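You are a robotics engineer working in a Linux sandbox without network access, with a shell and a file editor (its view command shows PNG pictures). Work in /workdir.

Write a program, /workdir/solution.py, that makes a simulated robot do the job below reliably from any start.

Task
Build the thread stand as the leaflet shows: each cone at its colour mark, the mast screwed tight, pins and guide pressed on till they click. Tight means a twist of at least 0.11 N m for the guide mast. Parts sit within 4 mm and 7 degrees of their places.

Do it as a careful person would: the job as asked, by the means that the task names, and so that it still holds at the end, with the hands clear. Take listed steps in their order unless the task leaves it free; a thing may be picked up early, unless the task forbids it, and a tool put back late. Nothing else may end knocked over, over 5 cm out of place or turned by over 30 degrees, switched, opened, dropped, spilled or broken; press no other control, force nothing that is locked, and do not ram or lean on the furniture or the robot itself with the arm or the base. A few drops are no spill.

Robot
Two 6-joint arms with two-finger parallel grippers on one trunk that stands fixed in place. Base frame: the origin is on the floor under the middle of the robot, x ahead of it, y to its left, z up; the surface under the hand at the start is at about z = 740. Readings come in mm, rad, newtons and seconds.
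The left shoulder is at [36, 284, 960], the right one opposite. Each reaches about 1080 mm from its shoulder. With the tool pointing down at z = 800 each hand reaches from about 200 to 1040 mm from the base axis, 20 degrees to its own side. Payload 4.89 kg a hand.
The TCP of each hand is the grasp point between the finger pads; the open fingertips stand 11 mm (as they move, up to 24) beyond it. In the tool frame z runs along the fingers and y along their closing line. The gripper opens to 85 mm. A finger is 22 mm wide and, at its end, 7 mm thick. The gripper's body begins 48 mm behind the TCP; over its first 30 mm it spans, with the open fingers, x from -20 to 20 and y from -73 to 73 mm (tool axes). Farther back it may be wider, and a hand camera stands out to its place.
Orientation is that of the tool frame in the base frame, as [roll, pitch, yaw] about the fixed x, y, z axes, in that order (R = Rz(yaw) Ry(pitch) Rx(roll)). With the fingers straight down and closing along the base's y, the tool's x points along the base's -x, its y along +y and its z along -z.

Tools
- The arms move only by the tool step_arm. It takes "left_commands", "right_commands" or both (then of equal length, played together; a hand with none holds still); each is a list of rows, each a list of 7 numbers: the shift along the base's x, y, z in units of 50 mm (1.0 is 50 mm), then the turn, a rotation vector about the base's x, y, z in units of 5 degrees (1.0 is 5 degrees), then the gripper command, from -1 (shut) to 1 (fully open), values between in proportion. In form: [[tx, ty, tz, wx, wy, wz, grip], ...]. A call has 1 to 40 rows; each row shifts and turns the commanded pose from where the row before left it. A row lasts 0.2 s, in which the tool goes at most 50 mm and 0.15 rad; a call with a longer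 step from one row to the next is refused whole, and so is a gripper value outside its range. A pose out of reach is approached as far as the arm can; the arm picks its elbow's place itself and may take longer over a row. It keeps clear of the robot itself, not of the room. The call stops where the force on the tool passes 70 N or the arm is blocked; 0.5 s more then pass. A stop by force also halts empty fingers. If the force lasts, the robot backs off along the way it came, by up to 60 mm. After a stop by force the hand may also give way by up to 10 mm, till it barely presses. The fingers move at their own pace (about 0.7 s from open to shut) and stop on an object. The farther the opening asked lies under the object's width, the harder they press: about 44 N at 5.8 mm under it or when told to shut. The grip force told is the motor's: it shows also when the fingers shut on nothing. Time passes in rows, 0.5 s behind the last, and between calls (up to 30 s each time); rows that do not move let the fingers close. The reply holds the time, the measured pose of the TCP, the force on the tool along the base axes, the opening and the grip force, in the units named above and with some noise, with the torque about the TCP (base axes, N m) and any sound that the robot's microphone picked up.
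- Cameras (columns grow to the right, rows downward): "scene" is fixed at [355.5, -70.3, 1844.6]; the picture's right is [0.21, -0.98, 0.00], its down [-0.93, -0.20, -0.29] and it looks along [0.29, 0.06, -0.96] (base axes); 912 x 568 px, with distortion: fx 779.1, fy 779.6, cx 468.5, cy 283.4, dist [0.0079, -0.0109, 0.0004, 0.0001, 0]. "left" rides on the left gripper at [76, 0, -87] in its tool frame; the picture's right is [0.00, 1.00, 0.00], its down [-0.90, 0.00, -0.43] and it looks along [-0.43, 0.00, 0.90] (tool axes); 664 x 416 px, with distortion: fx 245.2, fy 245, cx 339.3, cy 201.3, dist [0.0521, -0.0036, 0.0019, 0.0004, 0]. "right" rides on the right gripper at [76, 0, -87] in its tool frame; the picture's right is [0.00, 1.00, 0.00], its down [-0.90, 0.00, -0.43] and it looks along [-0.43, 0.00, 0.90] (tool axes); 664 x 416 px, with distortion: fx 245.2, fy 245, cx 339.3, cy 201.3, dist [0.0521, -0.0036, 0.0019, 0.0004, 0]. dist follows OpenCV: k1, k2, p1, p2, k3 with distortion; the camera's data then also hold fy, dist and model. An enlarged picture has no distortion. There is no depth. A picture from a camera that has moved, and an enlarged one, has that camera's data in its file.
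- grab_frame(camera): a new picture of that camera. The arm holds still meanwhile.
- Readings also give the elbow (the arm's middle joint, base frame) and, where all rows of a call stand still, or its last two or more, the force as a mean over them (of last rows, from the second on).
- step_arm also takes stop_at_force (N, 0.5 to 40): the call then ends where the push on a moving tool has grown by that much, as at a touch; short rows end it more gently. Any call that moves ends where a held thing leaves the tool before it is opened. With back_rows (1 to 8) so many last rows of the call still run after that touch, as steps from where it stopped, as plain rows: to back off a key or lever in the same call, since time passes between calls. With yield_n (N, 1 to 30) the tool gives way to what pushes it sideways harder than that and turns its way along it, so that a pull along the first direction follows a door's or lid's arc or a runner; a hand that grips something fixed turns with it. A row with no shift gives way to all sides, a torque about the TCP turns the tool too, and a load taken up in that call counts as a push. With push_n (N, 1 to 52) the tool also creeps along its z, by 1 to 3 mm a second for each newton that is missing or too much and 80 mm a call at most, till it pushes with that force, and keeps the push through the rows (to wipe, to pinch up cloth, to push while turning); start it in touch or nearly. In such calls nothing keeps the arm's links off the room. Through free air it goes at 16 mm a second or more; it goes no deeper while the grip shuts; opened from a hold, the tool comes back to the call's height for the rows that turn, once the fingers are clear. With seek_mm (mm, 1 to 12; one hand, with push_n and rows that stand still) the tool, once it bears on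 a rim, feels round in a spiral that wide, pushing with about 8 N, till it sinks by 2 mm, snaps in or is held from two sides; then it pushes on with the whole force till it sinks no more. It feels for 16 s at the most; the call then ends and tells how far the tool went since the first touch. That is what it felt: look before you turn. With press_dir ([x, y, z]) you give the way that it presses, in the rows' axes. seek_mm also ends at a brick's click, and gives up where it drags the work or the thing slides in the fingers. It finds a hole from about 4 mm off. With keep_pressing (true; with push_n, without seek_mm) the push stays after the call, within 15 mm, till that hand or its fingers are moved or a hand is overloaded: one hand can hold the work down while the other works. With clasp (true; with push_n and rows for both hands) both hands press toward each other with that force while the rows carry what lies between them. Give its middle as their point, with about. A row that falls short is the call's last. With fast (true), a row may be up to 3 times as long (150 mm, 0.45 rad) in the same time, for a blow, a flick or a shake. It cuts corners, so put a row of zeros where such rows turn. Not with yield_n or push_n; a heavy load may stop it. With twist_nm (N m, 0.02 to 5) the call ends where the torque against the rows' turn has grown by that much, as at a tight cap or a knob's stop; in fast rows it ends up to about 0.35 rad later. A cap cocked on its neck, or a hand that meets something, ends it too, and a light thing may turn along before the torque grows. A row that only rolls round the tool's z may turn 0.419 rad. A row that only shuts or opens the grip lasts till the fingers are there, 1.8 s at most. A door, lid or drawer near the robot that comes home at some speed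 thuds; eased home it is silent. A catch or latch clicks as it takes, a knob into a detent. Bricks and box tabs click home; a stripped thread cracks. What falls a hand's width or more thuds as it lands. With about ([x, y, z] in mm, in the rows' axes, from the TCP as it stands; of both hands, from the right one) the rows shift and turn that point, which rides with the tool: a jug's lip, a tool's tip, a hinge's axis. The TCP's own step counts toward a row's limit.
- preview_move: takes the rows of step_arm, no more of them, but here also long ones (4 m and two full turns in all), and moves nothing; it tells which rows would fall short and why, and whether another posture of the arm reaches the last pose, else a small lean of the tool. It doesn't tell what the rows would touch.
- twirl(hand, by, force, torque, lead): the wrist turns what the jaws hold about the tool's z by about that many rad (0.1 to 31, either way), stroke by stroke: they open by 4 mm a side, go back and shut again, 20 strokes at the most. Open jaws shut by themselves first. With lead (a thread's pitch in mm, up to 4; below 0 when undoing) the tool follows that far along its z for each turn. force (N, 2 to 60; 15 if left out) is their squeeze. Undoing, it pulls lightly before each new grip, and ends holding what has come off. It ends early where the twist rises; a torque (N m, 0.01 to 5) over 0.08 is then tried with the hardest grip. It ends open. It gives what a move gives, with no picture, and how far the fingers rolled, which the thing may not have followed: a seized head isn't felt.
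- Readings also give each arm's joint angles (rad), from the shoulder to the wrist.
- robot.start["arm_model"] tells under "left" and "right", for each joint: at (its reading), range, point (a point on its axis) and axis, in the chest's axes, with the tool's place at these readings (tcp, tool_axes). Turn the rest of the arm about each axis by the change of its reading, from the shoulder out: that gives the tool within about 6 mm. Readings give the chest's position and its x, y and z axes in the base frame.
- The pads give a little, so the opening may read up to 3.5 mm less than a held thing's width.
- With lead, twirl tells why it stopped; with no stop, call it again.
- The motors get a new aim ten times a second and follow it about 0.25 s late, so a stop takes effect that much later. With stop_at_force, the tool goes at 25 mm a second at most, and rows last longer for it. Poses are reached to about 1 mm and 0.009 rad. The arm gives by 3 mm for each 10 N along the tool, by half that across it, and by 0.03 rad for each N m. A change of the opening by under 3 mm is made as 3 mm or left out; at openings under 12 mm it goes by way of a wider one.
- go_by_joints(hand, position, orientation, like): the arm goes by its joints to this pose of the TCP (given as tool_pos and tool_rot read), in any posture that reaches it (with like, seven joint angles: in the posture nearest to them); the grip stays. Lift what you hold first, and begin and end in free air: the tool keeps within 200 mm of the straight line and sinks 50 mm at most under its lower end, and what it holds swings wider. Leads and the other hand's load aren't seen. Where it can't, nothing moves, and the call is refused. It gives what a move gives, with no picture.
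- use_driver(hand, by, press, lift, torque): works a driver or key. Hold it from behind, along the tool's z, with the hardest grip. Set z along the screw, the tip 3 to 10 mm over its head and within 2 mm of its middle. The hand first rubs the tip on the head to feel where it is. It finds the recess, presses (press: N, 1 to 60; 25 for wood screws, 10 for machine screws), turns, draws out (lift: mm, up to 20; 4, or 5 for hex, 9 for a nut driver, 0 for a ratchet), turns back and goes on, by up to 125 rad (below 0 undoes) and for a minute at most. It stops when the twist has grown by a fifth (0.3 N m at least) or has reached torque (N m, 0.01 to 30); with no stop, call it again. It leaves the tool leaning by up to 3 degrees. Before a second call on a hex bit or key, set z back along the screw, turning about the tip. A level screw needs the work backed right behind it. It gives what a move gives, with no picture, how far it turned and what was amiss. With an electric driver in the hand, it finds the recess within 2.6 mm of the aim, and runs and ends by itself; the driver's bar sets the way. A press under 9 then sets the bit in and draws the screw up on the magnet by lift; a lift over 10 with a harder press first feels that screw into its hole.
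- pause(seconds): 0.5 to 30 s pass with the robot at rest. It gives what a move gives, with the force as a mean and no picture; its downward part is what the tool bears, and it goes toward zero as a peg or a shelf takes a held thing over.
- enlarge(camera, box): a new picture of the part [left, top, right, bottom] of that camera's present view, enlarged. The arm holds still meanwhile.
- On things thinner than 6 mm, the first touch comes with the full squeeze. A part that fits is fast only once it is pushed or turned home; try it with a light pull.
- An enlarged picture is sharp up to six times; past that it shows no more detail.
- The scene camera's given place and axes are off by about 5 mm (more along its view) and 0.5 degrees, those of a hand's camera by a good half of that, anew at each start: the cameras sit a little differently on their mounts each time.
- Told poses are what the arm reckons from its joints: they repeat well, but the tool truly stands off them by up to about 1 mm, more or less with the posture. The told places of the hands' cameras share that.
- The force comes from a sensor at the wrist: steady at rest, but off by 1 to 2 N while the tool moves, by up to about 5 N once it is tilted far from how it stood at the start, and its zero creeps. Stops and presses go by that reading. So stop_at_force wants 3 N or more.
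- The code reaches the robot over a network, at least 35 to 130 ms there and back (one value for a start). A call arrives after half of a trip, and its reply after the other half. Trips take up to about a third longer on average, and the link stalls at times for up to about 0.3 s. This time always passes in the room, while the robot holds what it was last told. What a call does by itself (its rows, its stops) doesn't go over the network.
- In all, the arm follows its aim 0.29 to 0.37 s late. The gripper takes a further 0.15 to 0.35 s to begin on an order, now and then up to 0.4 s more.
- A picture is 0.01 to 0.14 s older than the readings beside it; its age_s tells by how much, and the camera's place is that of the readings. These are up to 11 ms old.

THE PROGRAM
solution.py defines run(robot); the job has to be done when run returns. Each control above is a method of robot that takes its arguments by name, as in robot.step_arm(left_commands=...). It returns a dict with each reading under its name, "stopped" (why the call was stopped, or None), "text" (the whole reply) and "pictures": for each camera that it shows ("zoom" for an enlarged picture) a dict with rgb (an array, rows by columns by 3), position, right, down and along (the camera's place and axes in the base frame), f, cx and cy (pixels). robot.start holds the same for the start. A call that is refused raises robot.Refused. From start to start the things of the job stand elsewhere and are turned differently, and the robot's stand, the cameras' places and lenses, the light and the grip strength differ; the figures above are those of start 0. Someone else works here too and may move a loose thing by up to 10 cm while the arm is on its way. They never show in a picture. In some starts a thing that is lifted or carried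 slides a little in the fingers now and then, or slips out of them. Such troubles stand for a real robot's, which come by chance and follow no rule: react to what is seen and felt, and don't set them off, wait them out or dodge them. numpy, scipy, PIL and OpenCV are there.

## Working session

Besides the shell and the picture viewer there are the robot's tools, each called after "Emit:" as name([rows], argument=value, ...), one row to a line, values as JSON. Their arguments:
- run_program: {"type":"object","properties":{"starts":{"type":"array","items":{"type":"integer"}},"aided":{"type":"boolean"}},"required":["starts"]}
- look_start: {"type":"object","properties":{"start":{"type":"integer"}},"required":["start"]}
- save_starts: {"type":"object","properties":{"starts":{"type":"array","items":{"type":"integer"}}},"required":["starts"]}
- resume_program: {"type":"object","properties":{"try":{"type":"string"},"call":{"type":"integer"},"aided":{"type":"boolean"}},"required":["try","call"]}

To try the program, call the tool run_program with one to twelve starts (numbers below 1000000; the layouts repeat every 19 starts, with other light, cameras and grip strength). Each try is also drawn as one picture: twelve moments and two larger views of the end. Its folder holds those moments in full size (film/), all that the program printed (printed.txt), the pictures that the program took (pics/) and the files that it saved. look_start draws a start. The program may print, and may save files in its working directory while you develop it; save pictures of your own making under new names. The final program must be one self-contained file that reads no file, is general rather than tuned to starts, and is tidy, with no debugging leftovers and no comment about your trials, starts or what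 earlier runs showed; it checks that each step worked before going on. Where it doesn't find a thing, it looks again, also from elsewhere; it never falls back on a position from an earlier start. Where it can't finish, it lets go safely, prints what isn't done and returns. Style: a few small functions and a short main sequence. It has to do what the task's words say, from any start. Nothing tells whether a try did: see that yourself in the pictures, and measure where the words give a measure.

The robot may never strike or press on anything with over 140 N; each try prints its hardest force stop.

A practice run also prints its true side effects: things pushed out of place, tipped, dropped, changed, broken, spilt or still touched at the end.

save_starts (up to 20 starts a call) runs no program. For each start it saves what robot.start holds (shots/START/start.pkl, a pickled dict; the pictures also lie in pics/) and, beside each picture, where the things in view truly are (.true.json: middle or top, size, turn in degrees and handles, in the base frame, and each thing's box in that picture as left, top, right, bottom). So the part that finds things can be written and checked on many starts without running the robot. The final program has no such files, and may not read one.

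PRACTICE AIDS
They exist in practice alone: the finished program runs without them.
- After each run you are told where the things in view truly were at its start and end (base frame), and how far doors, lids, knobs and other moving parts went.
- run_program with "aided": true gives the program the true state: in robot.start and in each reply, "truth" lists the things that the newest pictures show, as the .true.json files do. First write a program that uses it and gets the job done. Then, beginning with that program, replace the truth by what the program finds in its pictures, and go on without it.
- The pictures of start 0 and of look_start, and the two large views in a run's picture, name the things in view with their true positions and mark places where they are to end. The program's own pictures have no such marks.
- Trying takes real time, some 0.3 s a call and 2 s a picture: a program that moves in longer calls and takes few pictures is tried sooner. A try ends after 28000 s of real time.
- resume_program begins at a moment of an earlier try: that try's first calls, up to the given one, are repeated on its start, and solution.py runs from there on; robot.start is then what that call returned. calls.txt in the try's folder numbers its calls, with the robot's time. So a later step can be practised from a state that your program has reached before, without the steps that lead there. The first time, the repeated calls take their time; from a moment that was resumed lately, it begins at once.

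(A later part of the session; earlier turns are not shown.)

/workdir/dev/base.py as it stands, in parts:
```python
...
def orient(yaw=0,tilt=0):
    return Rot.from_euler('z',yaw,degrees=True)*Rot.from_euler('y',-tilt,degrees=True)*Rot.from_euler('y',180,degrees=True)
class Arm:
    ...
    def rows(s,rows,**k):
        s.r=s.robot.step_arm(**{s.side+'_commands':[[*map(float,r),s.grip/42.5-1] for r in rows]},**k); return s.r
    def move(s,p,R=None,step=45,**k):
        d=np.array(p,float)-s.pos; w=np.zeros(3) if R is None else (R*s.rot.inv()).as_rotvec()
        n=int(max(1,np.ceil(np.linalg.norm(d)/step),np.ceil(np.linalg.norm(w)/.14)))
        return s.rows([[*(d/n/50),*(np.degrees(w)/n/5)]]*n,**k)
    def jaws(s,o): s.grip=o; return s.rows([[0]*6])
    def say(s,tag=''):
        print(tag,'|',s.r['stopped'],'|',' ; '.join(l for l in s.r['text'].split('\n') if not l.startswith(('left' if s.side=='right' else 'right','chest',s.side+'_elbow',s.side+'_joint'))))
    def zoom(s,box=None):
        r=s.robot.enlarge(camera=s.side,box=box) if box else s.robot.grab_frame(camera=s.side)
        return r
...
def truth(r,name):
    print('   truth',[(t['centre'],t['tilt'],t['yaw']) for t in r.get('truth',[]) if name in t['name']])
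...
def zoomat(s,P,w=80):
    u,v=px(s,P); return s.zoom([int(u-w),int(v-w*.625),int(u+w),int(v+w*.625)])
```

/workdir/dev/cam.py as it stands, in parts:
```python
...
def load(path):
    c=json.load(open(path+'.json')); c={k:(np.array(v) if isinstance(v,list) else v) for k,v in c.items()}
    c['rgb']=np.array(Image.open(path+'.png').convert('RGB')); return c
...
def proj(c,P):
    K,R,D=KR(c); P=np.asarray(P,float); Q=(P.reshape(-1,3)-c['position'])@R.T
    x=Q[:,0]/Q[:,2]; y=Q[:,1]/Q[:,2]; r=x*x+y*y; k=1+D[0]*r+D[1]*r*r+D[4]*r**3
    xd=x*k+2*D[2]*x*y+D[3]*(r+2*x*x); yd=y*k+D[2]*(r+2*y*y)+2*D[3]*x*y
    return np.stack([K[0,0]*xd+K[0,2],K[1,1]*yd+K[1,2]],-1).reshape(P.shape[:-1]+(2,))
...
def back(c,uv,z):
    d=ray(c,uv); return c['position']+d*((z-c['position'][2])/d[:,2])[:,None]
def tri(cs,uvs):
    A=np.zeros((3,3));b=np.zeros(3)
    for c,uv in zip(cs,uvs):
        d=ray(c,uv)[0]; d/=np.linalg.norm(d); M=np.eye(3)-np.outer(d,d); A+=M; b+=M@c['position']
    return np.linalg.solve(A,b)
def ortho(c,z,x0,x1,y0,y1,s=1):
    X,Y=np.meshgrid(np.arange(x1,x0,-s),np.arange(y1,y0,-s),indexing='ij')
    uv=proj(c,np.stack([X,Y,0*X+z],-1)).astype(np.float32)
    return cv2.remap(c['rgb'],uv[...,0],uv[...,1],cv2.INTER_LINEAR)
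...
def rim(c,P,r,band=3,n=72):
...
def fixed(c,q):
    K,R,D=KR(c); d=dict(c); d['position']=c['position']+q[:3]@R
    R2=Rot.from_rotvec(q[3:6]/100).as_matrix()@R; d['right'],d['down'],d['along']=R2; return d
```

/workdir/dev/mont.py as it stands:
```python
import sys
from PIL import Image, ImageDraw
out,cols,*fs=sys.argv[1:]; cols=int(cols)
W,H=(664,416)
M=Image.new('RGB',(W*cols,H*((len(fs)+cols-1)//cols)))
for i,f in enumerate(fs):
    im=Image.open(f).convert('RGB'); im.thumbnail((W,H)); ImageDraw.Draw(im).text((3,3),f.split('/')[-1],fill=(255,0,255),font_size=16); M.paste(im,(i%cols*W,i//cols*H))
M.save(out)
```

View /workdir/view/m.png

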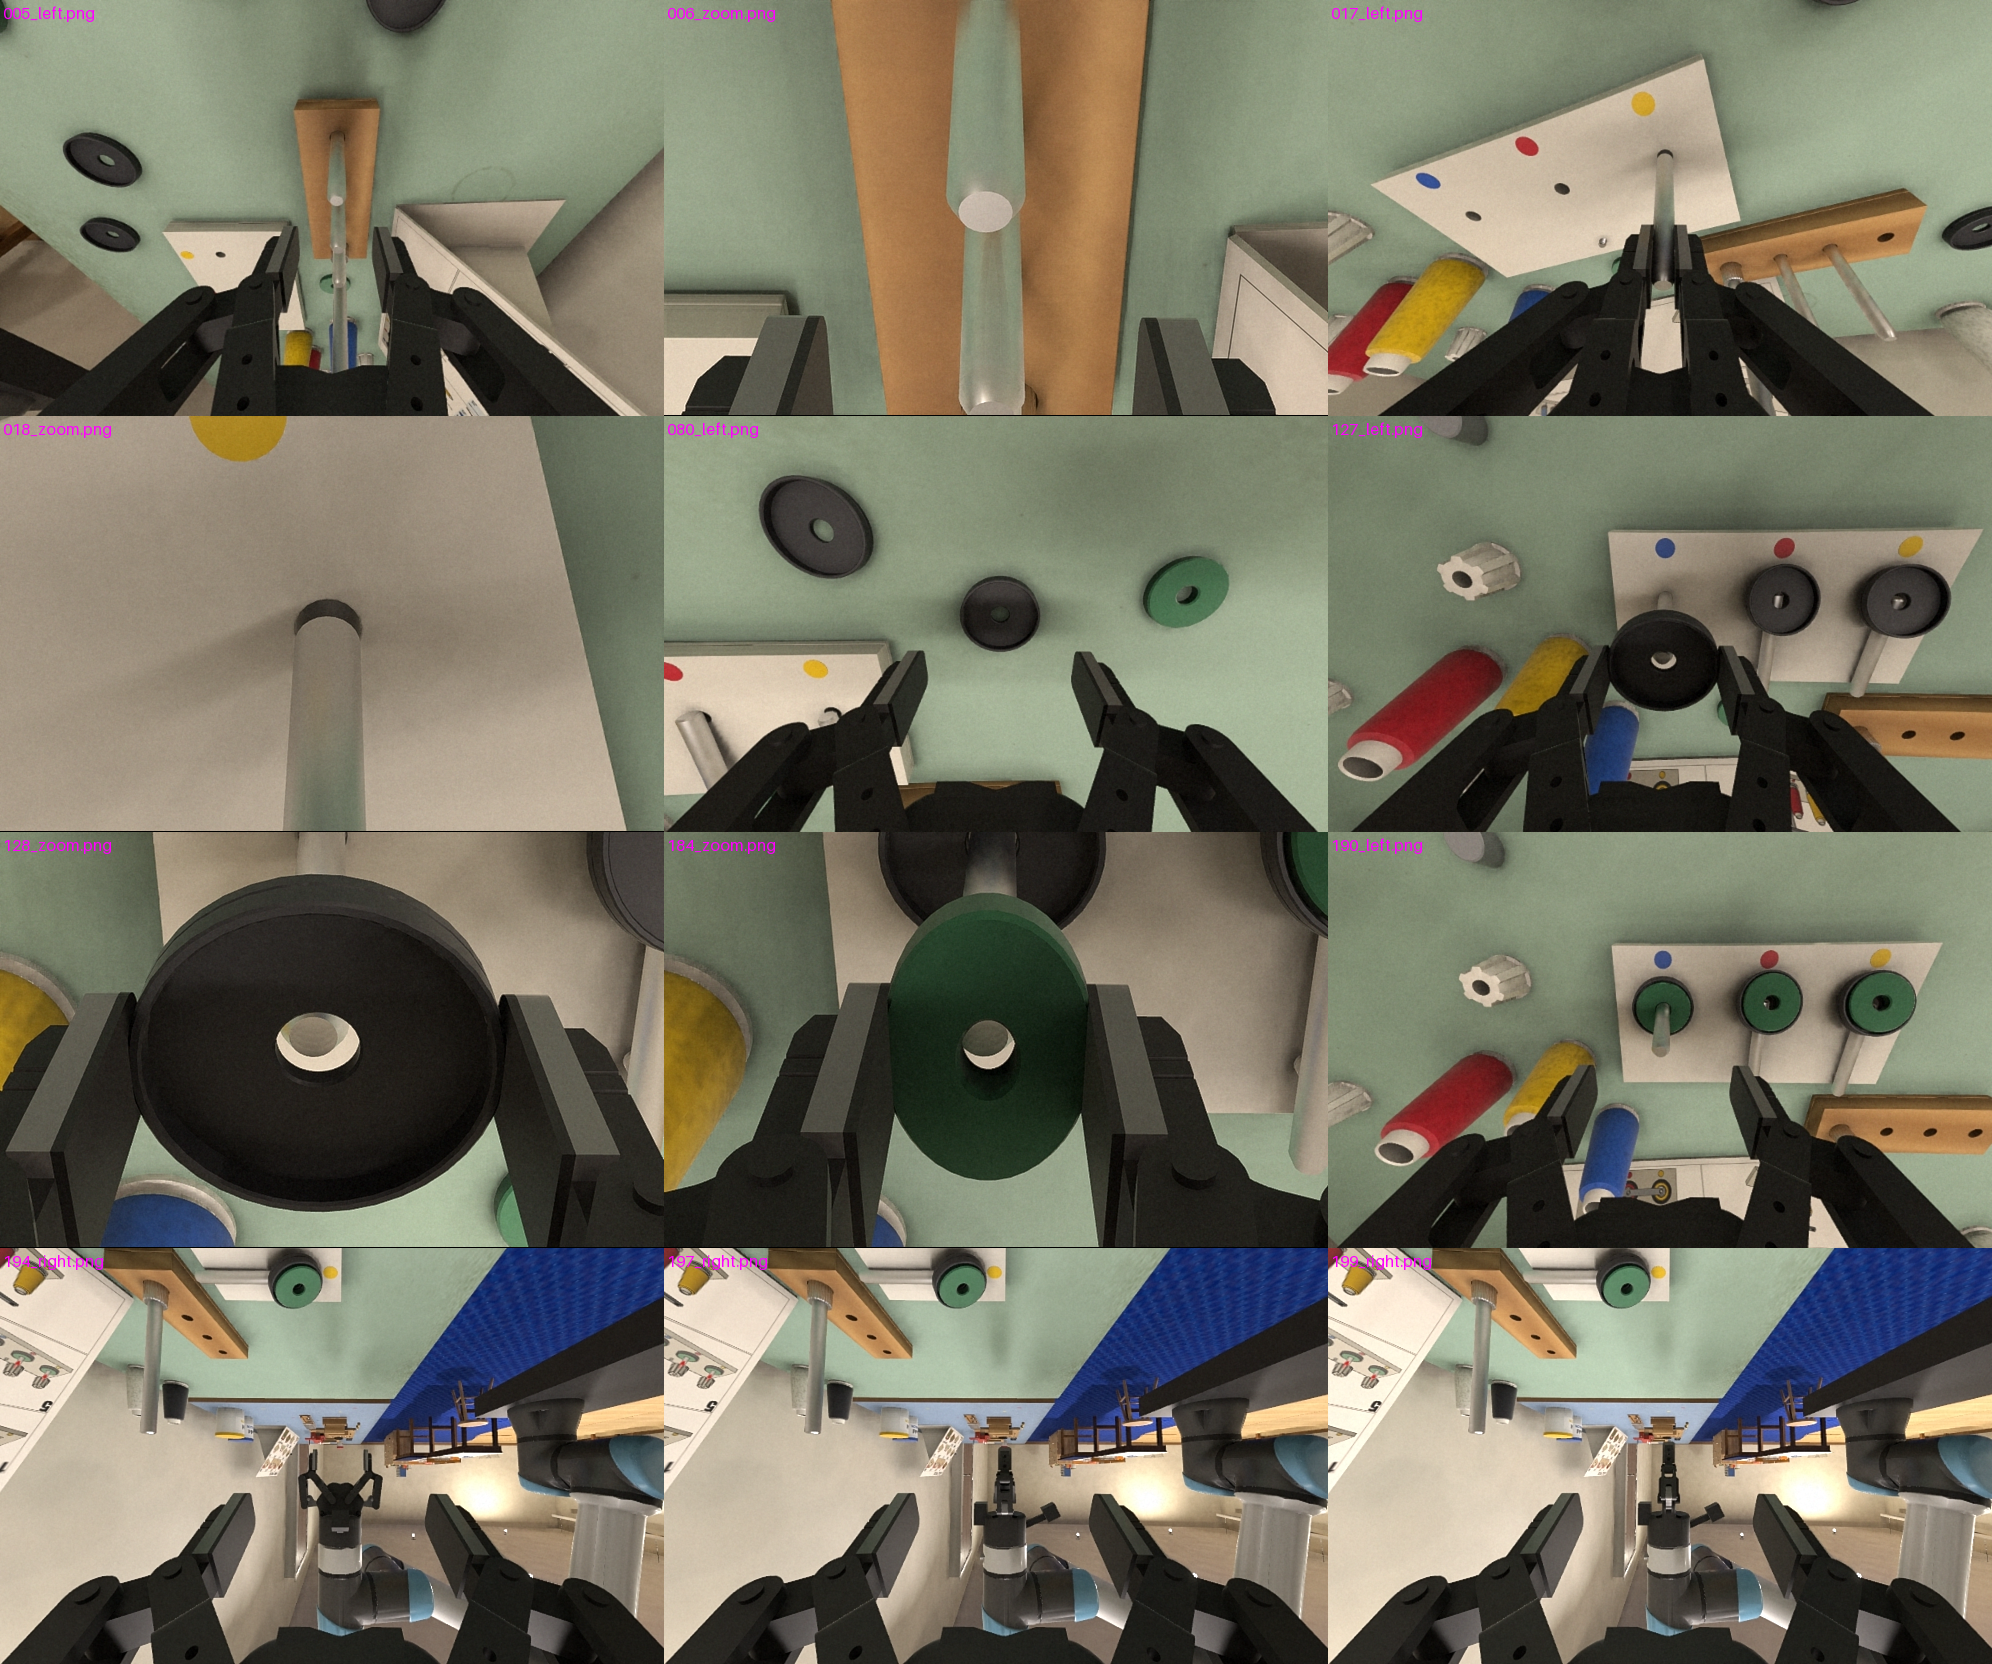

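```bash
cd /workdir; cat > dev/a3.py <<'E'
import sys; sys.path.insert(0,'dev')
from cam import *
run='runs/004_start0/pics/'
ims=[]
for n in('194_right','197_right'):
    c=load(run+n)
    X,Z=np.meshgrid(np.arange(-150,150,.5),np.arange(260,-40,-.5))
    uv=proj(c,np.stack([600+X,0*X+200,950+Z],-1)).astype(np.float32)
    o=cv2.remap(c['rgb'],uv[...,0],uv[...,1],cv2.INTER_CUBIC); o=(255*(o/255.)**.6).astype(np.uint8)
    for k in range(0,600,40): o[k,::3]=(255,0,0); o[::3,(k+20)%600]=(255,0,0)
    o[520]=(255,255,0); o[:,300]=(255,255,0)
    ims.append(o)
Image.fromarray(np.hstack(ims)).save('view/m.png')
q=np.load('dev/q0.npy')
L=lambda n,r=run:fixed(load(r+n),q)
c=L('006_zoom'); print('pin top',rim(c,[810,182,851],4,3))
c=L('080_left'); 
for r,z,b in((7,743,2),(7,740,2),(29,750,2),(26.5,750,1.5)): print('dish',r,z,rim(c,[577,143,z],r,b))
for r,z,b in((7,748,2),(25,748,2)): print('pad',r,z,rim(c,[560,271,z],r,b))
c=L('046_zoom','runs/003_start0/pics/'); 
for z in (767,769,771,773): print('stud',z,back(c,[(276,108)],z))
c=L('003_left','runs/003_start0/pics/'); c2=load('runs/003_start0/pics/052_right'); c3=load('runs/003_start0/pics/055_right')
print('eyes',tri([c2,c3],[(332,113),(326,100)]),tri([c2,c3],[(198,111),(6,94)]),'hub',tri([c2,c3],[(331,211),(330,233)]))
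print('rack corners',back(L('005_left'),[(295,109),(379,107)],762),back(L('005_left'),[(299,100),(377,99)],740))
E
python3 dev/a3.py
```

```text
pin top (array([809.26, 182.16, 851.  ]), np.float64(4.009267249127261), np.float64(0.0027651294992843134))
dish 7 743 (array([575.66, 142.95, 743.  ]), np.float64(6.724624906892169), np.float64(0.18539447821600508))
dish 7 740 (array([577.09, 142.42, 740.  ]), np.float64(6.708833428342625), np.float64(0.14610868946911948))
dish 29 750 (array([575.21, 142.45, 750.  ]), np.float64(28.630436644669803), np.float64(0.16045568906167773))
dish 26.5 750 (array([576.35, 142.51, 750.  ]), np.float64(27.58510885805761), np.float64(0.14575204723812085))
pad 7 748 (array([557.98, 269.59, 748.  ]), np.float64(6.568010122158069), np.float64(0.08409833020969293))
pad 25 748 (array([558.44, 270.34, 748.  ]), np.float64(24.445242133426195), np.float64(0.13301552254148596))
stud 767 [[727.75 -84.66 767.  ]]
stud 769 [[724.29 -84.46 769.  ]]
stud 771 [[720.83 -84.26 771.  ]]
stud 773 [[717.37 -84.06 773.  ]]
eyes [ 462.42 -316.82  748.2 ] [ 461.22 -410.63  750.68] hub [ 532.66 -317.67  766.36]
rack corners [[774.51 205.47 762.  ]
 [843.45 207.54 762.  ]] [[775.11 205.32 740.  ]
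 [844.44 206.62 740.  ]]
```

View /workdir/view/m.png

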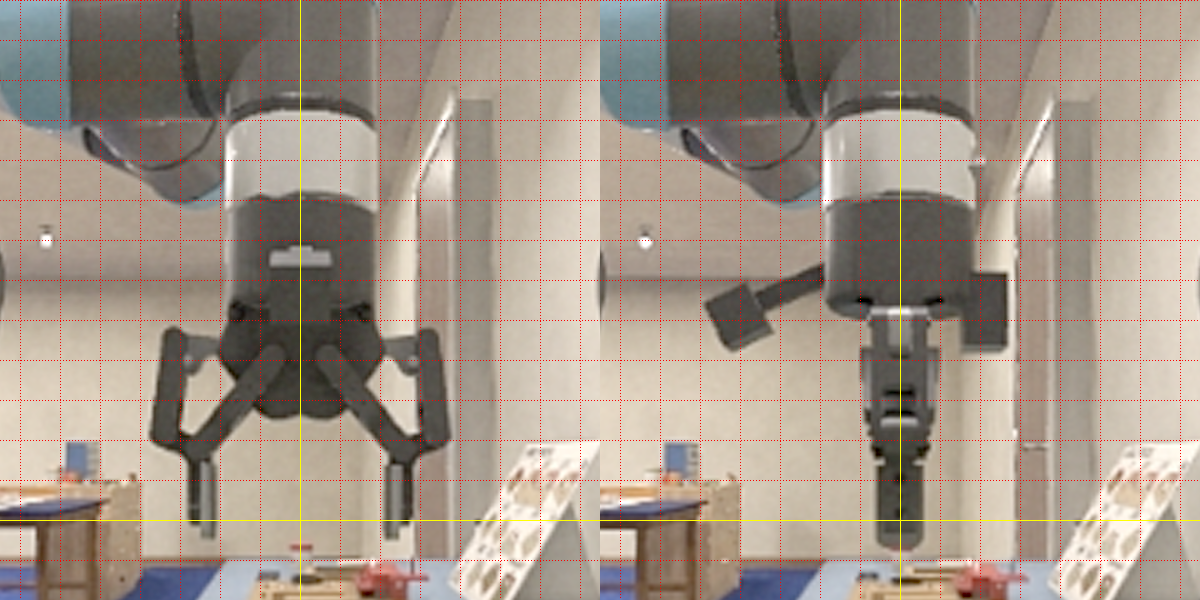

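```bash
cd /workdir; sed -i "s/e\[:230\]/e.replace('the force on the tool changed by as much as was asked','FORCE').split('; the commanded')[0][:230]/" dev/base.py; cat > dev/e3.py <<'E'
def run(robot):
    L=Arm(robot,'left'); R=Arm(robot,'right')
    R.move([560,-480,1100],orient(0,0))
    H=[np.array([654.3,-85+95*k,761]) for k in(1,0,-1)]; S=H[1]+[71,0,8]
    L.grip=40; p=[812.5,32]; O=orient(0,0)
    L.move([*p,1000],O); L.zoom(); zoomat(L,[*p,936]); L.move([*p,905],O,stop_at_force=8); L.jaws(0); L.say('grip')
    L.move([*p,950],step=15); L.move([*S[:2],950],orient(120,0)); L.move([*S[:2],935],orient(120,0)); L.say('over'); truth(L.zoom(),'mast'); zoomat(L,S)
    L.move([*S[:2],915],step=5,stop_at_force=4); L.say('touch')
    L.rows([[0]*6]*3,push_n=10,seek_mm=4); L.say('seek'); truth(L.zoom(),'mast')
    for i in range(3):
        L.rows([[0,0,0,0,0,-4]]*5,push_n=6,twist_nm=.15); L.say('turn')
    L.move(L.pos+[0,0,4],step=2,stop_at_force=6); L.say('pull'); truth(L.zoom(),'mast')
    for i in range(4):
        L.r=robot.twirl(hand='left',by=8,force=30,torque=.2,lead=1.25); L.say('twirl'); print(L.rot.as_euler('xyz'))
        if 'twist' in L.r['text'] or 'torque' in str(L.r['stopped']): break
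    L.jaws(0); L.say('shut')
    for i in range(2):
        L.rows([[0,0,0,0,0,-.4]]*10,twist_nm=.2); L.say('tighten'); print(L.rot.as_euler('xyz'))
    L.jaws(40); L.move([*S[:2],1000]); truth(L.zoom(),'mast')
    k=2; p=[811.5,86]; O=orient(-90,0); h=H[k]
    L.move([*p,1000],O); L.move([*p,843],O); L.jaws(0); L.move([*p,1060]); L.move([*h[:2],1060],orient(0,0)); L.move([*h[:2],865]); 
    L.move([*h[:2],835],step=5,stop_at_force=4); L.say('touch')
    L.rows([[0]*6]*3,push_n=35,seek_mm=4); L.say('seek'); L.move(L.pos+[0,0,4],step=2,stop_at_force=4); L.say('pull')
    L.jaws(40); L.move([*h[:2],1000])
    for name,p,z,o,g in (('dish',[577,143],762,75,0),('pad',[560,271],762.5,70,46)):
        O=orient(0,0); L.grip=o
        L.move([*p,1000],O); L.move([*p,z],O); L.jaws(g); L.say('grip')
        L.move([*p,880]); L.move([560,h[1],880]); L.move([*h[:2],880],O); truth(L.zoom(),name); zoomat(L,[*h[:2],858],100)
        L.move([*h[:2],806],step=10,stop_at_force=4); L.say('on'); L.jaws(o); L.move([*h[:2],900]); truth(L.zoom(),name); L.move([560,h[1],1000])
    L.move([560,350,1050])
    p=[634,-332]; O=orient(0,0); R.grip=65
    R.move([*p,1000],O); R.move([*p,830],O); R.zoom(); zoomat(R,[*p,780]); R.move([*p,780],O); R.jaws(0); R.say('grip')
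    R.move([*p,900]); R.move([*h[:2],900]); truth(R.zoom(),'holder'); zoomat(R,[*h[:2],880],100)
    R.move([*h[:2],806],step=10,stop_at_force=4); R.say('on'); R.jaws(65); R.move([*h[:2],900]); truth(R.zoom(),'holder'); R.move([*h[:2],1000])
    p=[822,-240]; R.grip=70
    R.move([*p,1000],O); R.move([*p,900],O); R.zoom(); zoomat(R,[*p,850]); R.move([*p,838],O); R.jaws(0); R.say('grip')
    R.move([*p,970]); R.say('lift'); R.move([*h[:2],970]); truth(R.zoom(),'blue'); zoomat(R,[*h[:2],960],100)
    R.move([*h[:2],850],step=10,stop_at_force=4); R.say('on'); R.jaws(70); R.move([*h[:2],950]); truth(R.zoom(),'blue'); R.move([*h[:2],1020])
    p=[532.7,-317.7]; R.grip=50
    R.move([*p,1020],O); R.move([*p,820],O); R.zoom(); zoomat(R,[*p,766]); R.move([*p,768],O); R.jaws(0); R.say('grip')
    R.move([*p,1000]); R.say('lift'); R.move([*S[:2],1000]); R.move([*S[:2],985]); R.zoom(); zoomat(R,[*S[:2],970],100)
    R.move([*S[:2],950],step=5,stop_at_force=4); R.say('touch')
    R.rows([[0]*6]*3,push_n=35,seek_mm=4); R.say('seek'); R.move(R.pos+[0,0,4],step=2,stop_at_force=4); R.say('pull')
    R.jaws(50); R.move([*S[:2],1050]); R.zoom(); R.move([560,-400,1100]); robot.enlarge(camera='scene',box=[400,220,640,390])
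E
cat dev/base.py dev/e3.py > solution.py
```

```text
(no output)
```

Emit:
run_program(starts=[0], aided=true)

```text
start 0: the program ran to its end; ended at 282 s after 115 calls; force stops 0; side effects: none; picture: runs/005_start0/film.png
truly, at the start (base frame, mm): spool dish middle [577.0, 143.0, 745.0], turned -148.0 degrees; felt pad middle [806.0, -91.0, 744.0], turned 76.0 degrees; cone holder middle [634.0, -332.0, 760.0], turned -92.0 degrees; yellow thread cone middle [730.0, -286.0, 795.0], turned -30.0 degrees; spool dish middle [519.0, 32.0, 745.0], turned -31.0 degrees; felt pad middle [560.0, 271.0, 744.0], turned -52.0 degrees; cone holder middle [776.0, -545.0, 760.0], turned -90.0 degrees; red thread cone middle [744.0, -380.0, 795.0], turned -16.0 degrees; spool dish middle [856.0, 284.0, 745.0], turned -34.0 degrees; felt pad middle [729.0, 307.0, 744.0], turned -164.0 degrees; cone holder middle [881.0, -425.0, 760.0], turned 4.0 degrees; blue thread cone middle [822.0, -240.0, 795.0], turned 87.0 degrees; spool pin middle [810.0, 182.0, 798.0], turned -89.0 degrees; spool pin middle [811.0, 134.0, 798.0], turned -89.0 degrees; spool pin middle [812.0, 86.0, 798.0], turned -89.0 degrees; guide mast middle [813.0, 32.0, 841.0], turned -89.0 degrees
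truly, at the end (base frame, mm): spool dish middle [600.0, -262.0, 745.0], turned 72.0 degrees; felt pad middle [806.0, -91.0, 744.0], turned 76.0 degrees; cone holder middle [470.0, -168.0, 760.0], turned -108.0 degrees; yellow thread cone middle [730.0, -286.0, 795.0], turned -30.0 degrees; spool dish middle [519.0, 32.0, 745.0], turned -31.0 degrees; felt pad middle [634.0, -235.0, 762.0], turned -8.0 degrees; cone holder middle [776.0, -545.0, 760.0], turned -90.0 degrees; red thread cone middle [744.0, -380.0, 795.0], turned -16.0 degrees; spool dish middle [856.0, 284.0, 745.0], turned -34.0 degrees; felt pad middle [729.0, 307.0, 744.0], turned -164.0 degrees; cone holder middle [881.0, -425.0, 760.0], turned 4.0 degrees; blue thread cone middle [655.0, -180.0, 816.0], turned 86.0 degrees; spool pin middle [810.0, 182.0, 798.0], turned -89.0 degrees; spool pin middle [811.0, 134.0, 798.0], turned -89.0 degrees; spool pin middle [654.0, -179.0, 800.0], turned 13.0 degrees; guide mast middle [727.0, -85.0, 856.0], turned 32.0 degrees
th [([654.0, -181.0, 863.0], 0, -148.0), ([519.0, 32.0, 745.0], 0, -31.0), ([856.0, 284.0, 745.0], 0, -34.0)]
on t 194.7 [ 653.9 -180.7  874.8] F [-0.2, 0.1, 0.9] T [-0.01, -0.01, 0.0] o 58.1 43.8 | heard: snap / stopped in row 2 (left hand): FORCE ['heard']
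   truth [([601.0, -262.0, 745.0], 180, 72.0), ([519.0, 32.0, 745.0], 0, -31.0), ([856.0, 284.0, 745.0], 0, -34.0)]
grip t 205.6 [559.5 270.5 763. ] F [0.1, 0.6, -0.4] T [-0.06, 0.0, 0.0] o 46.7 2.4 | stopped in row 1 (left hand): the held thing left the tool []
   truth [([806.0, -91.0, 744.0], 0, 76.0), ([655.0, -181.0, 861.0], 0, -54.0), ([729.0, 307.0, 744.0], 0, -164.0)]
on t 214.4 [ 654.7 -180.8  875.2] F [-0.4, -0.2, 0.1] T [0.03, -0.06, 0.0] o 46.4 2.1 | stopped in row 2 (left hand): FORCE []
   truth [([806.0, -91.0, 744.0], 0, 76.0), ([634.0, -235.0, 762.0], 160, -8.0), ([729.0, 307.0, 744.0], 0, -164.0)]
grip t 227.9 [ 634.  -332.5  780. ] F [-0.1, -0.2, 0.9] T [0.04, -0.02, 0.01] o 38.3 44.1 |  []
   truth [([654.0, -179.0, 880.0], 0, -92.0), ([776.0, -545.0, 760.0], 0, -90.0), ([881.0, -425.0, 760.0], 0, 4.0)]
on t 232.2 [ 654.8 -179.4  892.6] F [0.6, 0.3, 1.3] T [-0.01, 0.06, 0.01] o 38.3 43.2 | stopped in row 2 (right hand): FORCE []
   truth [([647.0, -182.0, 864.0], 32, -78.0), ([776.0, -545.0, 760.0], 0, -90.0), ([881.0, -425.0, 760.0], 0, 4.0)]
grip t 242.1 [ 821.7 -240.5  837.8] F [0.3, -0.3, 0.9] T [0.01, 0.05, -0.01] o 45.1 42.8 |  []
lift t 243.3 [ 821.8 -239.6  969.4] F [-0.5, -0.3, -1.2] T [0.03, -0.08, -0.02] o 45.1 43.4 |  []
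   truth [([654.0, -180.0, 928.0], 0, 87.0)]
on t 250.7 [ 654.9 -180.1  858.8] F [0.3, -1.1, 0.6] T [0.15, -0.03, -0.01] o 45.1 43.5 | stopped in row 13 (right hand): FORCE []
   truth [([655.0, -180.0, 816.0], 0, 86.0)]
grip t 261.3 [ 533. -318.  768.] F [-0.3, 0.0, -0.1] T [-0.02, -0.06, 0.0] o 25.9 43.5 |  []
lift t 263.2 [ 532.6 -317.3 1000.4] F [0.7, -0.2, -0.6] T [0.02, 0.08, -0.01] o 25.9 44.1 |  []
touch t 268.7 [724.9 -85.  979.1] F [-0.3, 0.0, 0.8] T [0.03, -0.03, 0.0] o 25.9 43.9 | stopped in row 4 (right hand): FORCE []
seek t 274.8 [728.4 -84.4 961.1] F [-4.1, -2.2, 2.6] T [0.12, 0.0, -0.01] o 25.9 43.7 | the right tool went since the first touch: [3.1, 0.5, -17.9] / heard: snap / stopped in row 3 (right hand): it sank and bears again, or is held from two sides ['the right tool went since the first touch', 'heard']
pull t 276.0 [728.3 -84.5 961.1] F [-0.4, -0.6, -0.2] T [0.07, 0.05, 0.0] o 25.9 44.0 | stopped in row 2 (right hand): FORCE []
```

```bash
cd /workdir; cut -c1-550 runs/005_start0/printed.txt | head -42; ls runs/005_start0/pics | grep png | tr '\n' ' '
```

```text
grip t 11.7 [812.5  30.5 904.1] F [-0.5, 0.3, 0.2] T [0.05, -0.08, 0.01] o 14.0 43.8 |  []
over t 17.8 [725.4 -84.5 935.6] F [-0.6, 0.3, -1.7] T [-0.01, -0.08, 0.0] o 14.0 43.7 |  []
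   truth [([724.0, -84.0, 873.0], 1, 31.0)]
touch t 19.5 [725.5 -84.8 926.6] F [-0.5, -0.1, 0.8] T [0.04, -0.04, 0.01] o 14.0 44.0 | stopped in row 5 (left hand): FORCE []
seek t 27.4 [727.6 -85.7 923.8] F [0.0, -1.3, 0.9] T [0.05, -0.03, -0.01] o 14.0 44.1 | the left tool went since the first touch: [2.2, -0.7, -2.6] / stopped in row 3 (left hand): it sank and bears again, or is held from two sides ['the left tool went since the first touch']
   truth [([727.0, -85.0, 861.0], 0, 31.0)]
turn t 29.2 [726.5 -85.1 923.6] F [-4.2, 0.5, 4.2] T [-0.02, -0.03, 0.01] o 14.0 43.9 |  []
turn t 30.9 [727.1 -83.7 923.2] F [-5.0, 3.5, 4.8] T [0.01, -0.07, 0.01] o 14.0 43.7 |  []
turn t 32.5 [728.1 -84.8 923. ] F [2.7, -0.4, 4.1] T [0.01, 0.03, 0.03] o 14.0 43.4 |  []
pull t 33.7 [728.2 -84.7 923. ] F [0.6, -0.5, -4.3] T [0.04, -0.02, -0.01] o 14.0 43.2 |  []
   truth [([727.0, -85.0, 860.0], 0, 91.0)]
twirl t 72.6 [727.2 -84.6 921.2] F [0.1, -0.3, 0.6] T [0.06, 0.01, 0.0] o 21.9 0.0 | fingers rolled: 7.994 / strokes: 4 ['fingers rolled', 'strokes']
[-3.14  0.    1.43]
twirl t 112.0 [727.  -84.7 919.6] F [-0.1, -0.5, 0.1] T [0.08, 0.0, -0.01] o 21.9 0.1 | fingers rolled: 7.994 / strokes: 4 ['fingers rolled', 'strokes']
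[-3.13 -0.01  2.85]
twirl t 138.6 [727.5 -85.  918.7] F [0.0, 0.4, 0.1] T [-0.05, 0.02, 0.02] o 21.6 0.1 | fingers rolled: 3.63 / strokes: 4 / stopped: the twist at the wrist rose to the torque asked for ['fingers rolled', 'strokes']
[ 3.14 -0.01  2.89]
shut t 139.9 [727.5 -84.9 918.7] F [-0.2, 0.6, 0.2] T [-0.06, -0.01, 0.0] o 13.5 43.9 |  []
tighten t 140.9 [727.6 -85.  918.7] F [0.2, -0.6, 0.3] T [0.1, -0.03, -0.2] o 13.5 43.8 | stopped in row 2 (left hand): the torque grew by the amount asked []
[ 3.14 -0.01  2.88]
tighten t 142.0 [727.7 -85.  918.7] F [-0.1, 0.4, 0.4] T [0.01, 0.0, -0.2] o 13.5 43.9 | stopped in row 3 (left hand): the torque grew by the amount asked []
[-3.14 -0.01  2.85]
   truth [([727.0, -85.0, 856.0], 0, 32.0)]
touch t 158.4 [ 654.7 -179.7  851.4] F [0.0, -0.3, -3.7] T [0.02, -0.01, -0.01] o 11.9 44.4 | stopped in row 5 (left hand): FORCE []
seek t 175.9 [ 654.7 -178.3  844. ] F [-2.5, -3.8, 7.0] T [-0.26, 0.26, 0.0] o 11.6 43.3 | the left tool went since the first touch: [0.0, 1.7, -5.1] ['the left tool went since the first touch']
pull t 177.0 [ 655.1 -177.9  843.9] F [-1.4, -2.8, -0.9] T [-0.33, 0.11, 0.0] o 11.6 44.1 | stopped in row 2 (left hand): FORCE []
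grip t 186.8 [576.3 142.5 761.6] F [-0.1, 0.0, 0.0] T [-0.01, -0.02, 0.01] o 58.1 43.3 |  []
   truth [([654.0, -181.0, 863.0], 0, -148.0), ([519.0, 32.0, 745.0], 0, -31.0), ([856.0, 284.0, 745.0], 0, -34.0)]
on t 194.7 [ 653.9 -180.7  874.8] F [-0.2, 0.1, 0.9] T [-0.01, -0.01, 0.0] o 58.1 43.8 | heard: snap / stopped in row 2 (left hand): FORCE ['heard']
   truth [([601.0, -262.0, 745.0], 180, 72.0), ([519.0, 32.0, 745.0], 0, -31.0), ([856.0, 284.0, 745.0], 0, -34.0)]
grip t 205.6 [559.5 270.5 763. ] F [0.1, 0.6, -0.4] T [-0.06, 0.0, 0.0] o 46.7 2.4 | stopped in row 1 (left hand): the held thing left the tool []
   truth [([806.0, -91.0, 744.0], 0, 76.0), ([655.0, -181.0, 861.0], 0, -54.0), ([729.0, 307.0, 744.0], 0, -164.0)]
on t 214.4 [ 654.7 -180.8  875.2] F [-0.4, -0.2, 0.1] T [0.03, -0.06, 0.0] o 46.4 2.1 | stopped in row 2 (left hand): FORCE []
   truth [([806.0, -91.0, 744.0], 0, 76.0), ([634.0, -235.0, 762.0], 160, -8.0), ([729.0, 307.0, 744.0], 0, -164.0)]
grip t 227.9 [ 634.  -332.5  780. ] F [-0.1, -0.2, 0.9] T [0.04, -0.02, 0.01] o 38.3 44.1 |  []
   truth [([654.0, -179.0, 880.0], 0, -92.0), ([776.0, -545.0, 760.0], 0, -90.0), ([881.0, -425.0, 760.0], 0, 4.0)]
on t 232.2 [ 654.8 -179.4  892.6] F [0.6, 0.3, 1.3] T [-0.01, 0.06, 0.01] o 38.3 43.2 | stopped in row 2 (right hand): FORCE []
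   truth [([647.0, -182.0, 864.0], 32, -78.0), ([776.0, -545.0, 760.0], 0, -90.0), ([881.0, -425.0, 760.0], 0, 4.0)]
grip t 242.1 [ 821.7 -240.5  837.8] F [0.3, -0.3, 0.9] T [0.01, 0.05, -0.01] o 45.1 42.8 |  []
lift t 243.3 [ 821.8 -239.6  969.4] F [-0.5, -0.3, -1.2] T [0.03, -0.08, -0.02] o 45.1 43.4 |  []
   truth [([654.0, -180.0, 928.0], 0, 87.0)]
on t 250.7 [ 654.9 -180.1  858.8] F [0.3, -1.1, 0.6] T [0.15, -0.03, -0.01] o 45.1 43.5 | stopped in row 13 (right hand): FORCE []
000_left.png 000_right.png 000_scene.png 003_left.png 004_zoom.png 012_left.png 013_zoom.png 017_left.png 023_left.png 035_left.png 057_left.png 058_zoom.png 063_left.png 072_left.png 073_zoom.png 077_left.png 083_right.png 084_zoom.png 089_right.png 090_zoom.png 094_right.png 099_right.png 100_zoom.png 105_right.png 106_zoom.png 111_right.png 115_right.png 116_zoom.png 123_right.png 124_zoom.png 130_right.png 133_zoom.png 
```

```bash
cd /workdir/runs/005_start0/pics; python3 ../../../dev/mont.py ../../../view/m.png 3 004_zoom.png 012_left.png 073_zoom.png 084_zoom.png 090_zoom.png 100_zoom.png 106_zoom.png 123_right.png 133_zoom.png; cd /workdir; cat > dev/a4.py <<'E'
import sys; sys.path.insert(0,'dev')
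from cam import *
mid={0:(655,-85),1:(755,-35),2:(655,-135),3:(655,65),4:(705,-85),5:(605,15),6:(655,15),10:(705,15),11:(705,-85),13:(705,-135),15:(705,15),18:(705,-85)}
ims=[]
for s,m in mid.items():
    c=pickle.load(open(f'shots/{s}/start.pkl','rb'))['pictures']['scene']
    o=ortho(c,740,m[0]-300,m[0]+500,m[1]-750,m[1]+750,3).copy()
    for k in range(0,800,100): o[int(k/3),::3]=(255,0,0)
    for k in range(50,1500,100): o[::3,int(k/3)]=(255,0,0)
    ims.append(o)
Image.fromarray(np.vstack([np.hstack(ims[i:i+3]) for i in range(0,12,3)])).save('view/m2.png')
E
python3 dev/a4.py
```

```text
(no output)
```

View /workdir/view/m.png

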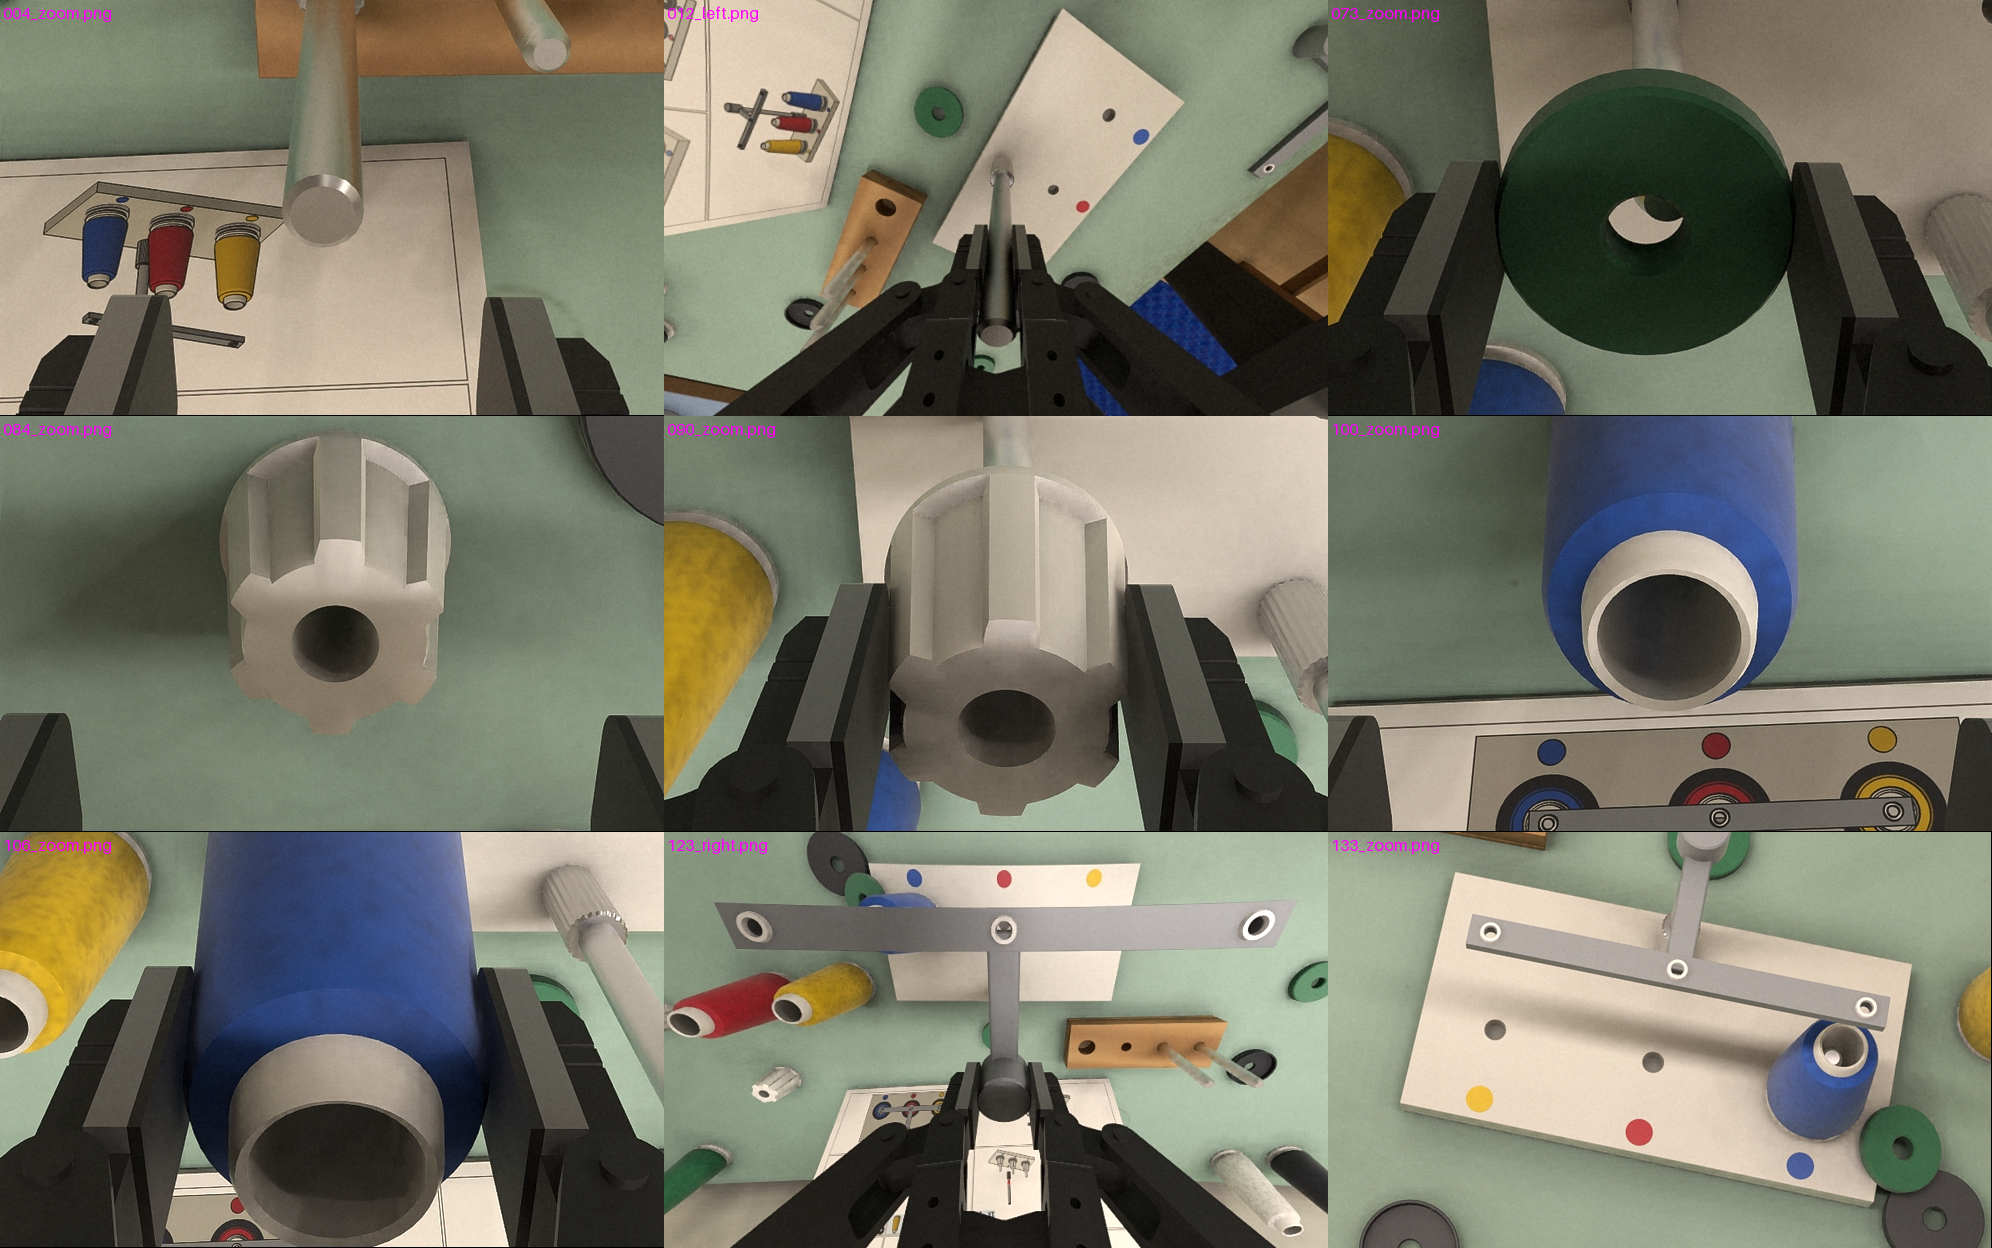

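View /workdir/view/m2.png

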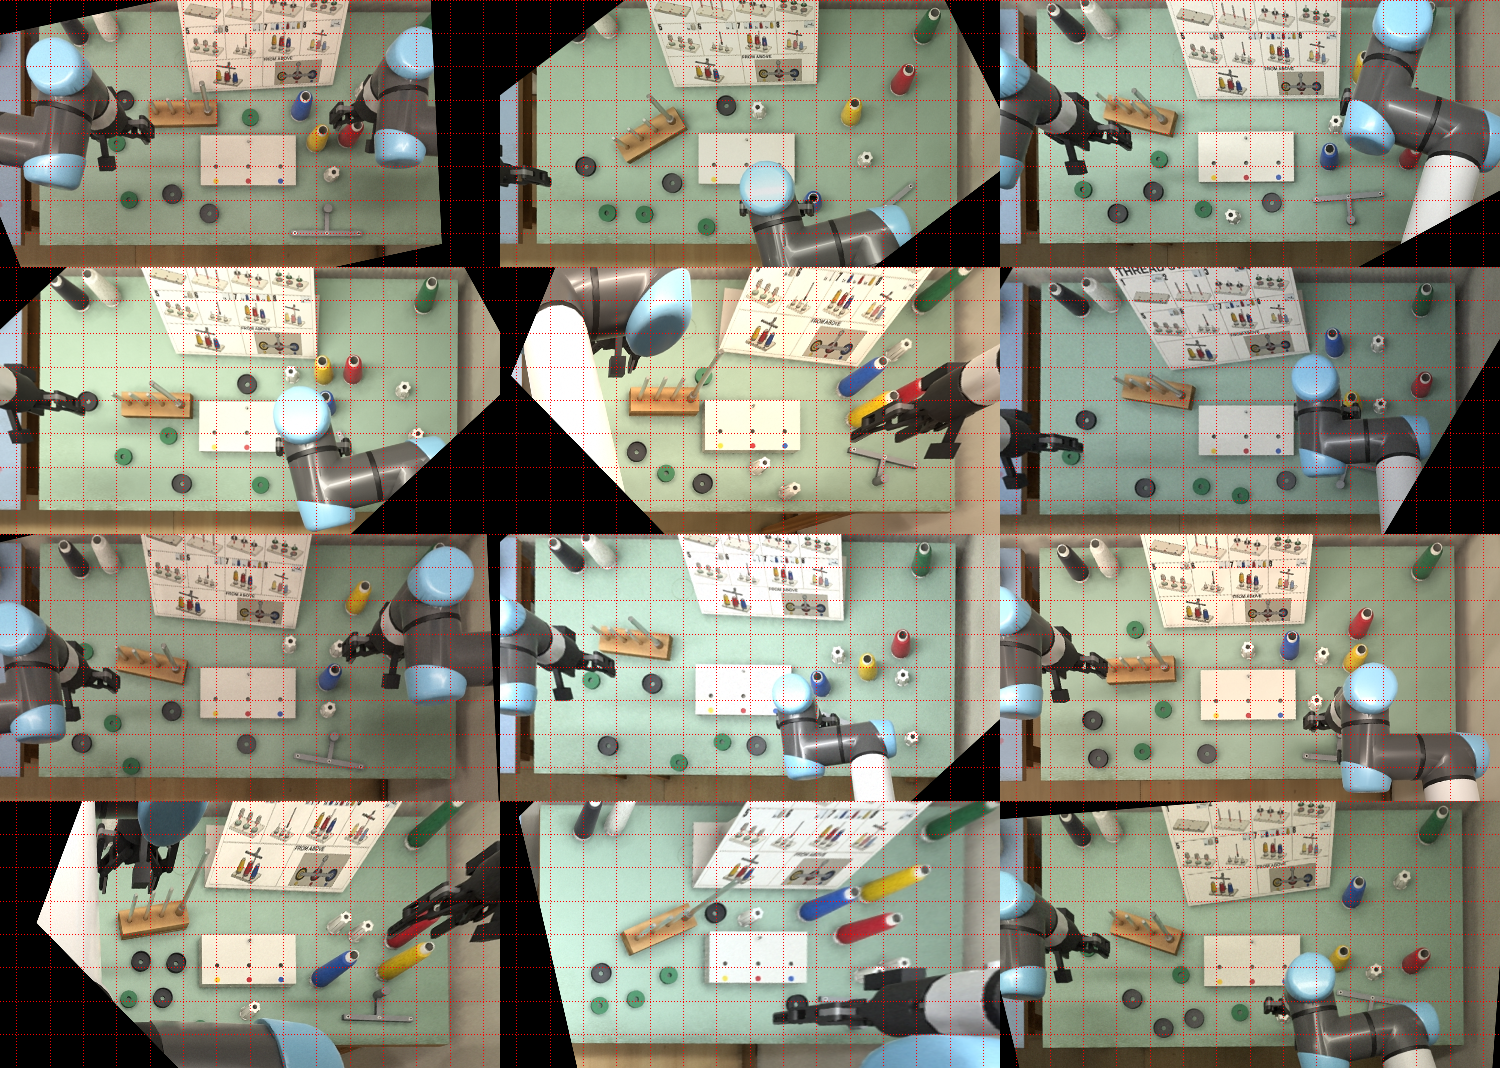

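```bash
cd /workdir; cat > dev/e4.py <<'E'
def crude(robot):
    res=[]
    for cam,c in robot.start['pictures'].items():
        o=ortho(c,761,400,1000,-400,300); hsv=cv2.cvtColor(o,cv2.COLOR_RGB2HSV); f={}
        for n,m in (('r',(hsv[...,0]>170)|(hsv[...,0]<6)),('y',(hsv[...,0]>18)&(hsv[...,0]<33)),('b',(hsv[...,0]>100)&(hsv[...,0]<125))):
            k,l,st,ce=cv2.connectedComponentsWithStats((m&(hsv[...,1]>90)).astype(np.uint8))
            f[n]=[np.array([1000-ce[i][1],300-ce[i][0]]) for i in range(1,k) if 90<st[i,4]<300 and st[i,2]<24 and st[i,3]<24]
        res+=[r for r in f['r'] for y in f['y']+f['b'] if abs(np.linalg.norm(r-y)-95)<5]
    return np.median(res,0)+[43,0]
def clamp(p,side,tilt):
    b=np.array([60,420 if side=='left' else -420]); d=np.array(p[:2])-b; t=np.radians(tilt)
    rm=np.hypot(np.sqrt(800**2-(p[2]+242*np.cos(t)-100*np.sin(t)-960)**2)+100*np.cos(t),134)+200*np.sin(t)
    return [*(b+d*min(1,rm/np.linalg.norm(d))),p[2]]
def run(robot):
    m=crude(robot); print('mid',m)
    L=Arm(robot,'left'); R=Arm(robot,'right')
    R.move([m[0]-80,m[1]-330,1020],orient(0,0))
    for A,s in((L,1),(R,-1)):
        for dx,dy,t in((-80,330,0),(170,330,8),(150,30,8),(-80,0,0)):
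            A.move(clamp([m[0]+dx,m[1]+s*dy,1010],A.side,t),orient(0,t)); A.zoom()
        for dx,yaw,t in((-60,0,-25),(40,0,25),(0,75,0),(0,-75,0)):
            A.move([m[0]+dx,m[1],885],orient(yaw,t)); A.zoom()
        if A is L and abs(robot.start['left_tool_pos'][0]-633.1)<.2:
            A.move([m[0],m[1],900],orient(0,0))
            for d in [(0,0,-5)]*2+[(0,0,0)]*2+[(.3,0,0)]*4+[(-.3,0,0)]*5+[(0,.3,0)]*4+[(0,-.3,0)]*5+[(0,0,5),(0,0,-5),(30,0,0),(-30,0,0),(0,0,-5),(0,30,0),(0,-30,0),(0,0,-5),(0,0,0)]:
                A.rows([[*(np.array(d)/50),0,0,0]]); print(d,A.pos,np.degrees((A.rot*orient().inv()).as_rotvec()))
        A.move([m[0]-80,m[1],1010],orient(0,0)); A.move([m[0]-80,m[1]+s*400,1010])
    for k in('chest position','left_joint angles','right_joint angles'): print(R.r[k])
E
(cat dev/base.py; sed -n '/^def KR/,/^def ray/p' dev/cam.py | head -n -1; sed -n '/^def ortho/,/return cv2.remap/p' dev/cam.py; cat dev/e4.py) > solution.py
```

```text
(no output)
```

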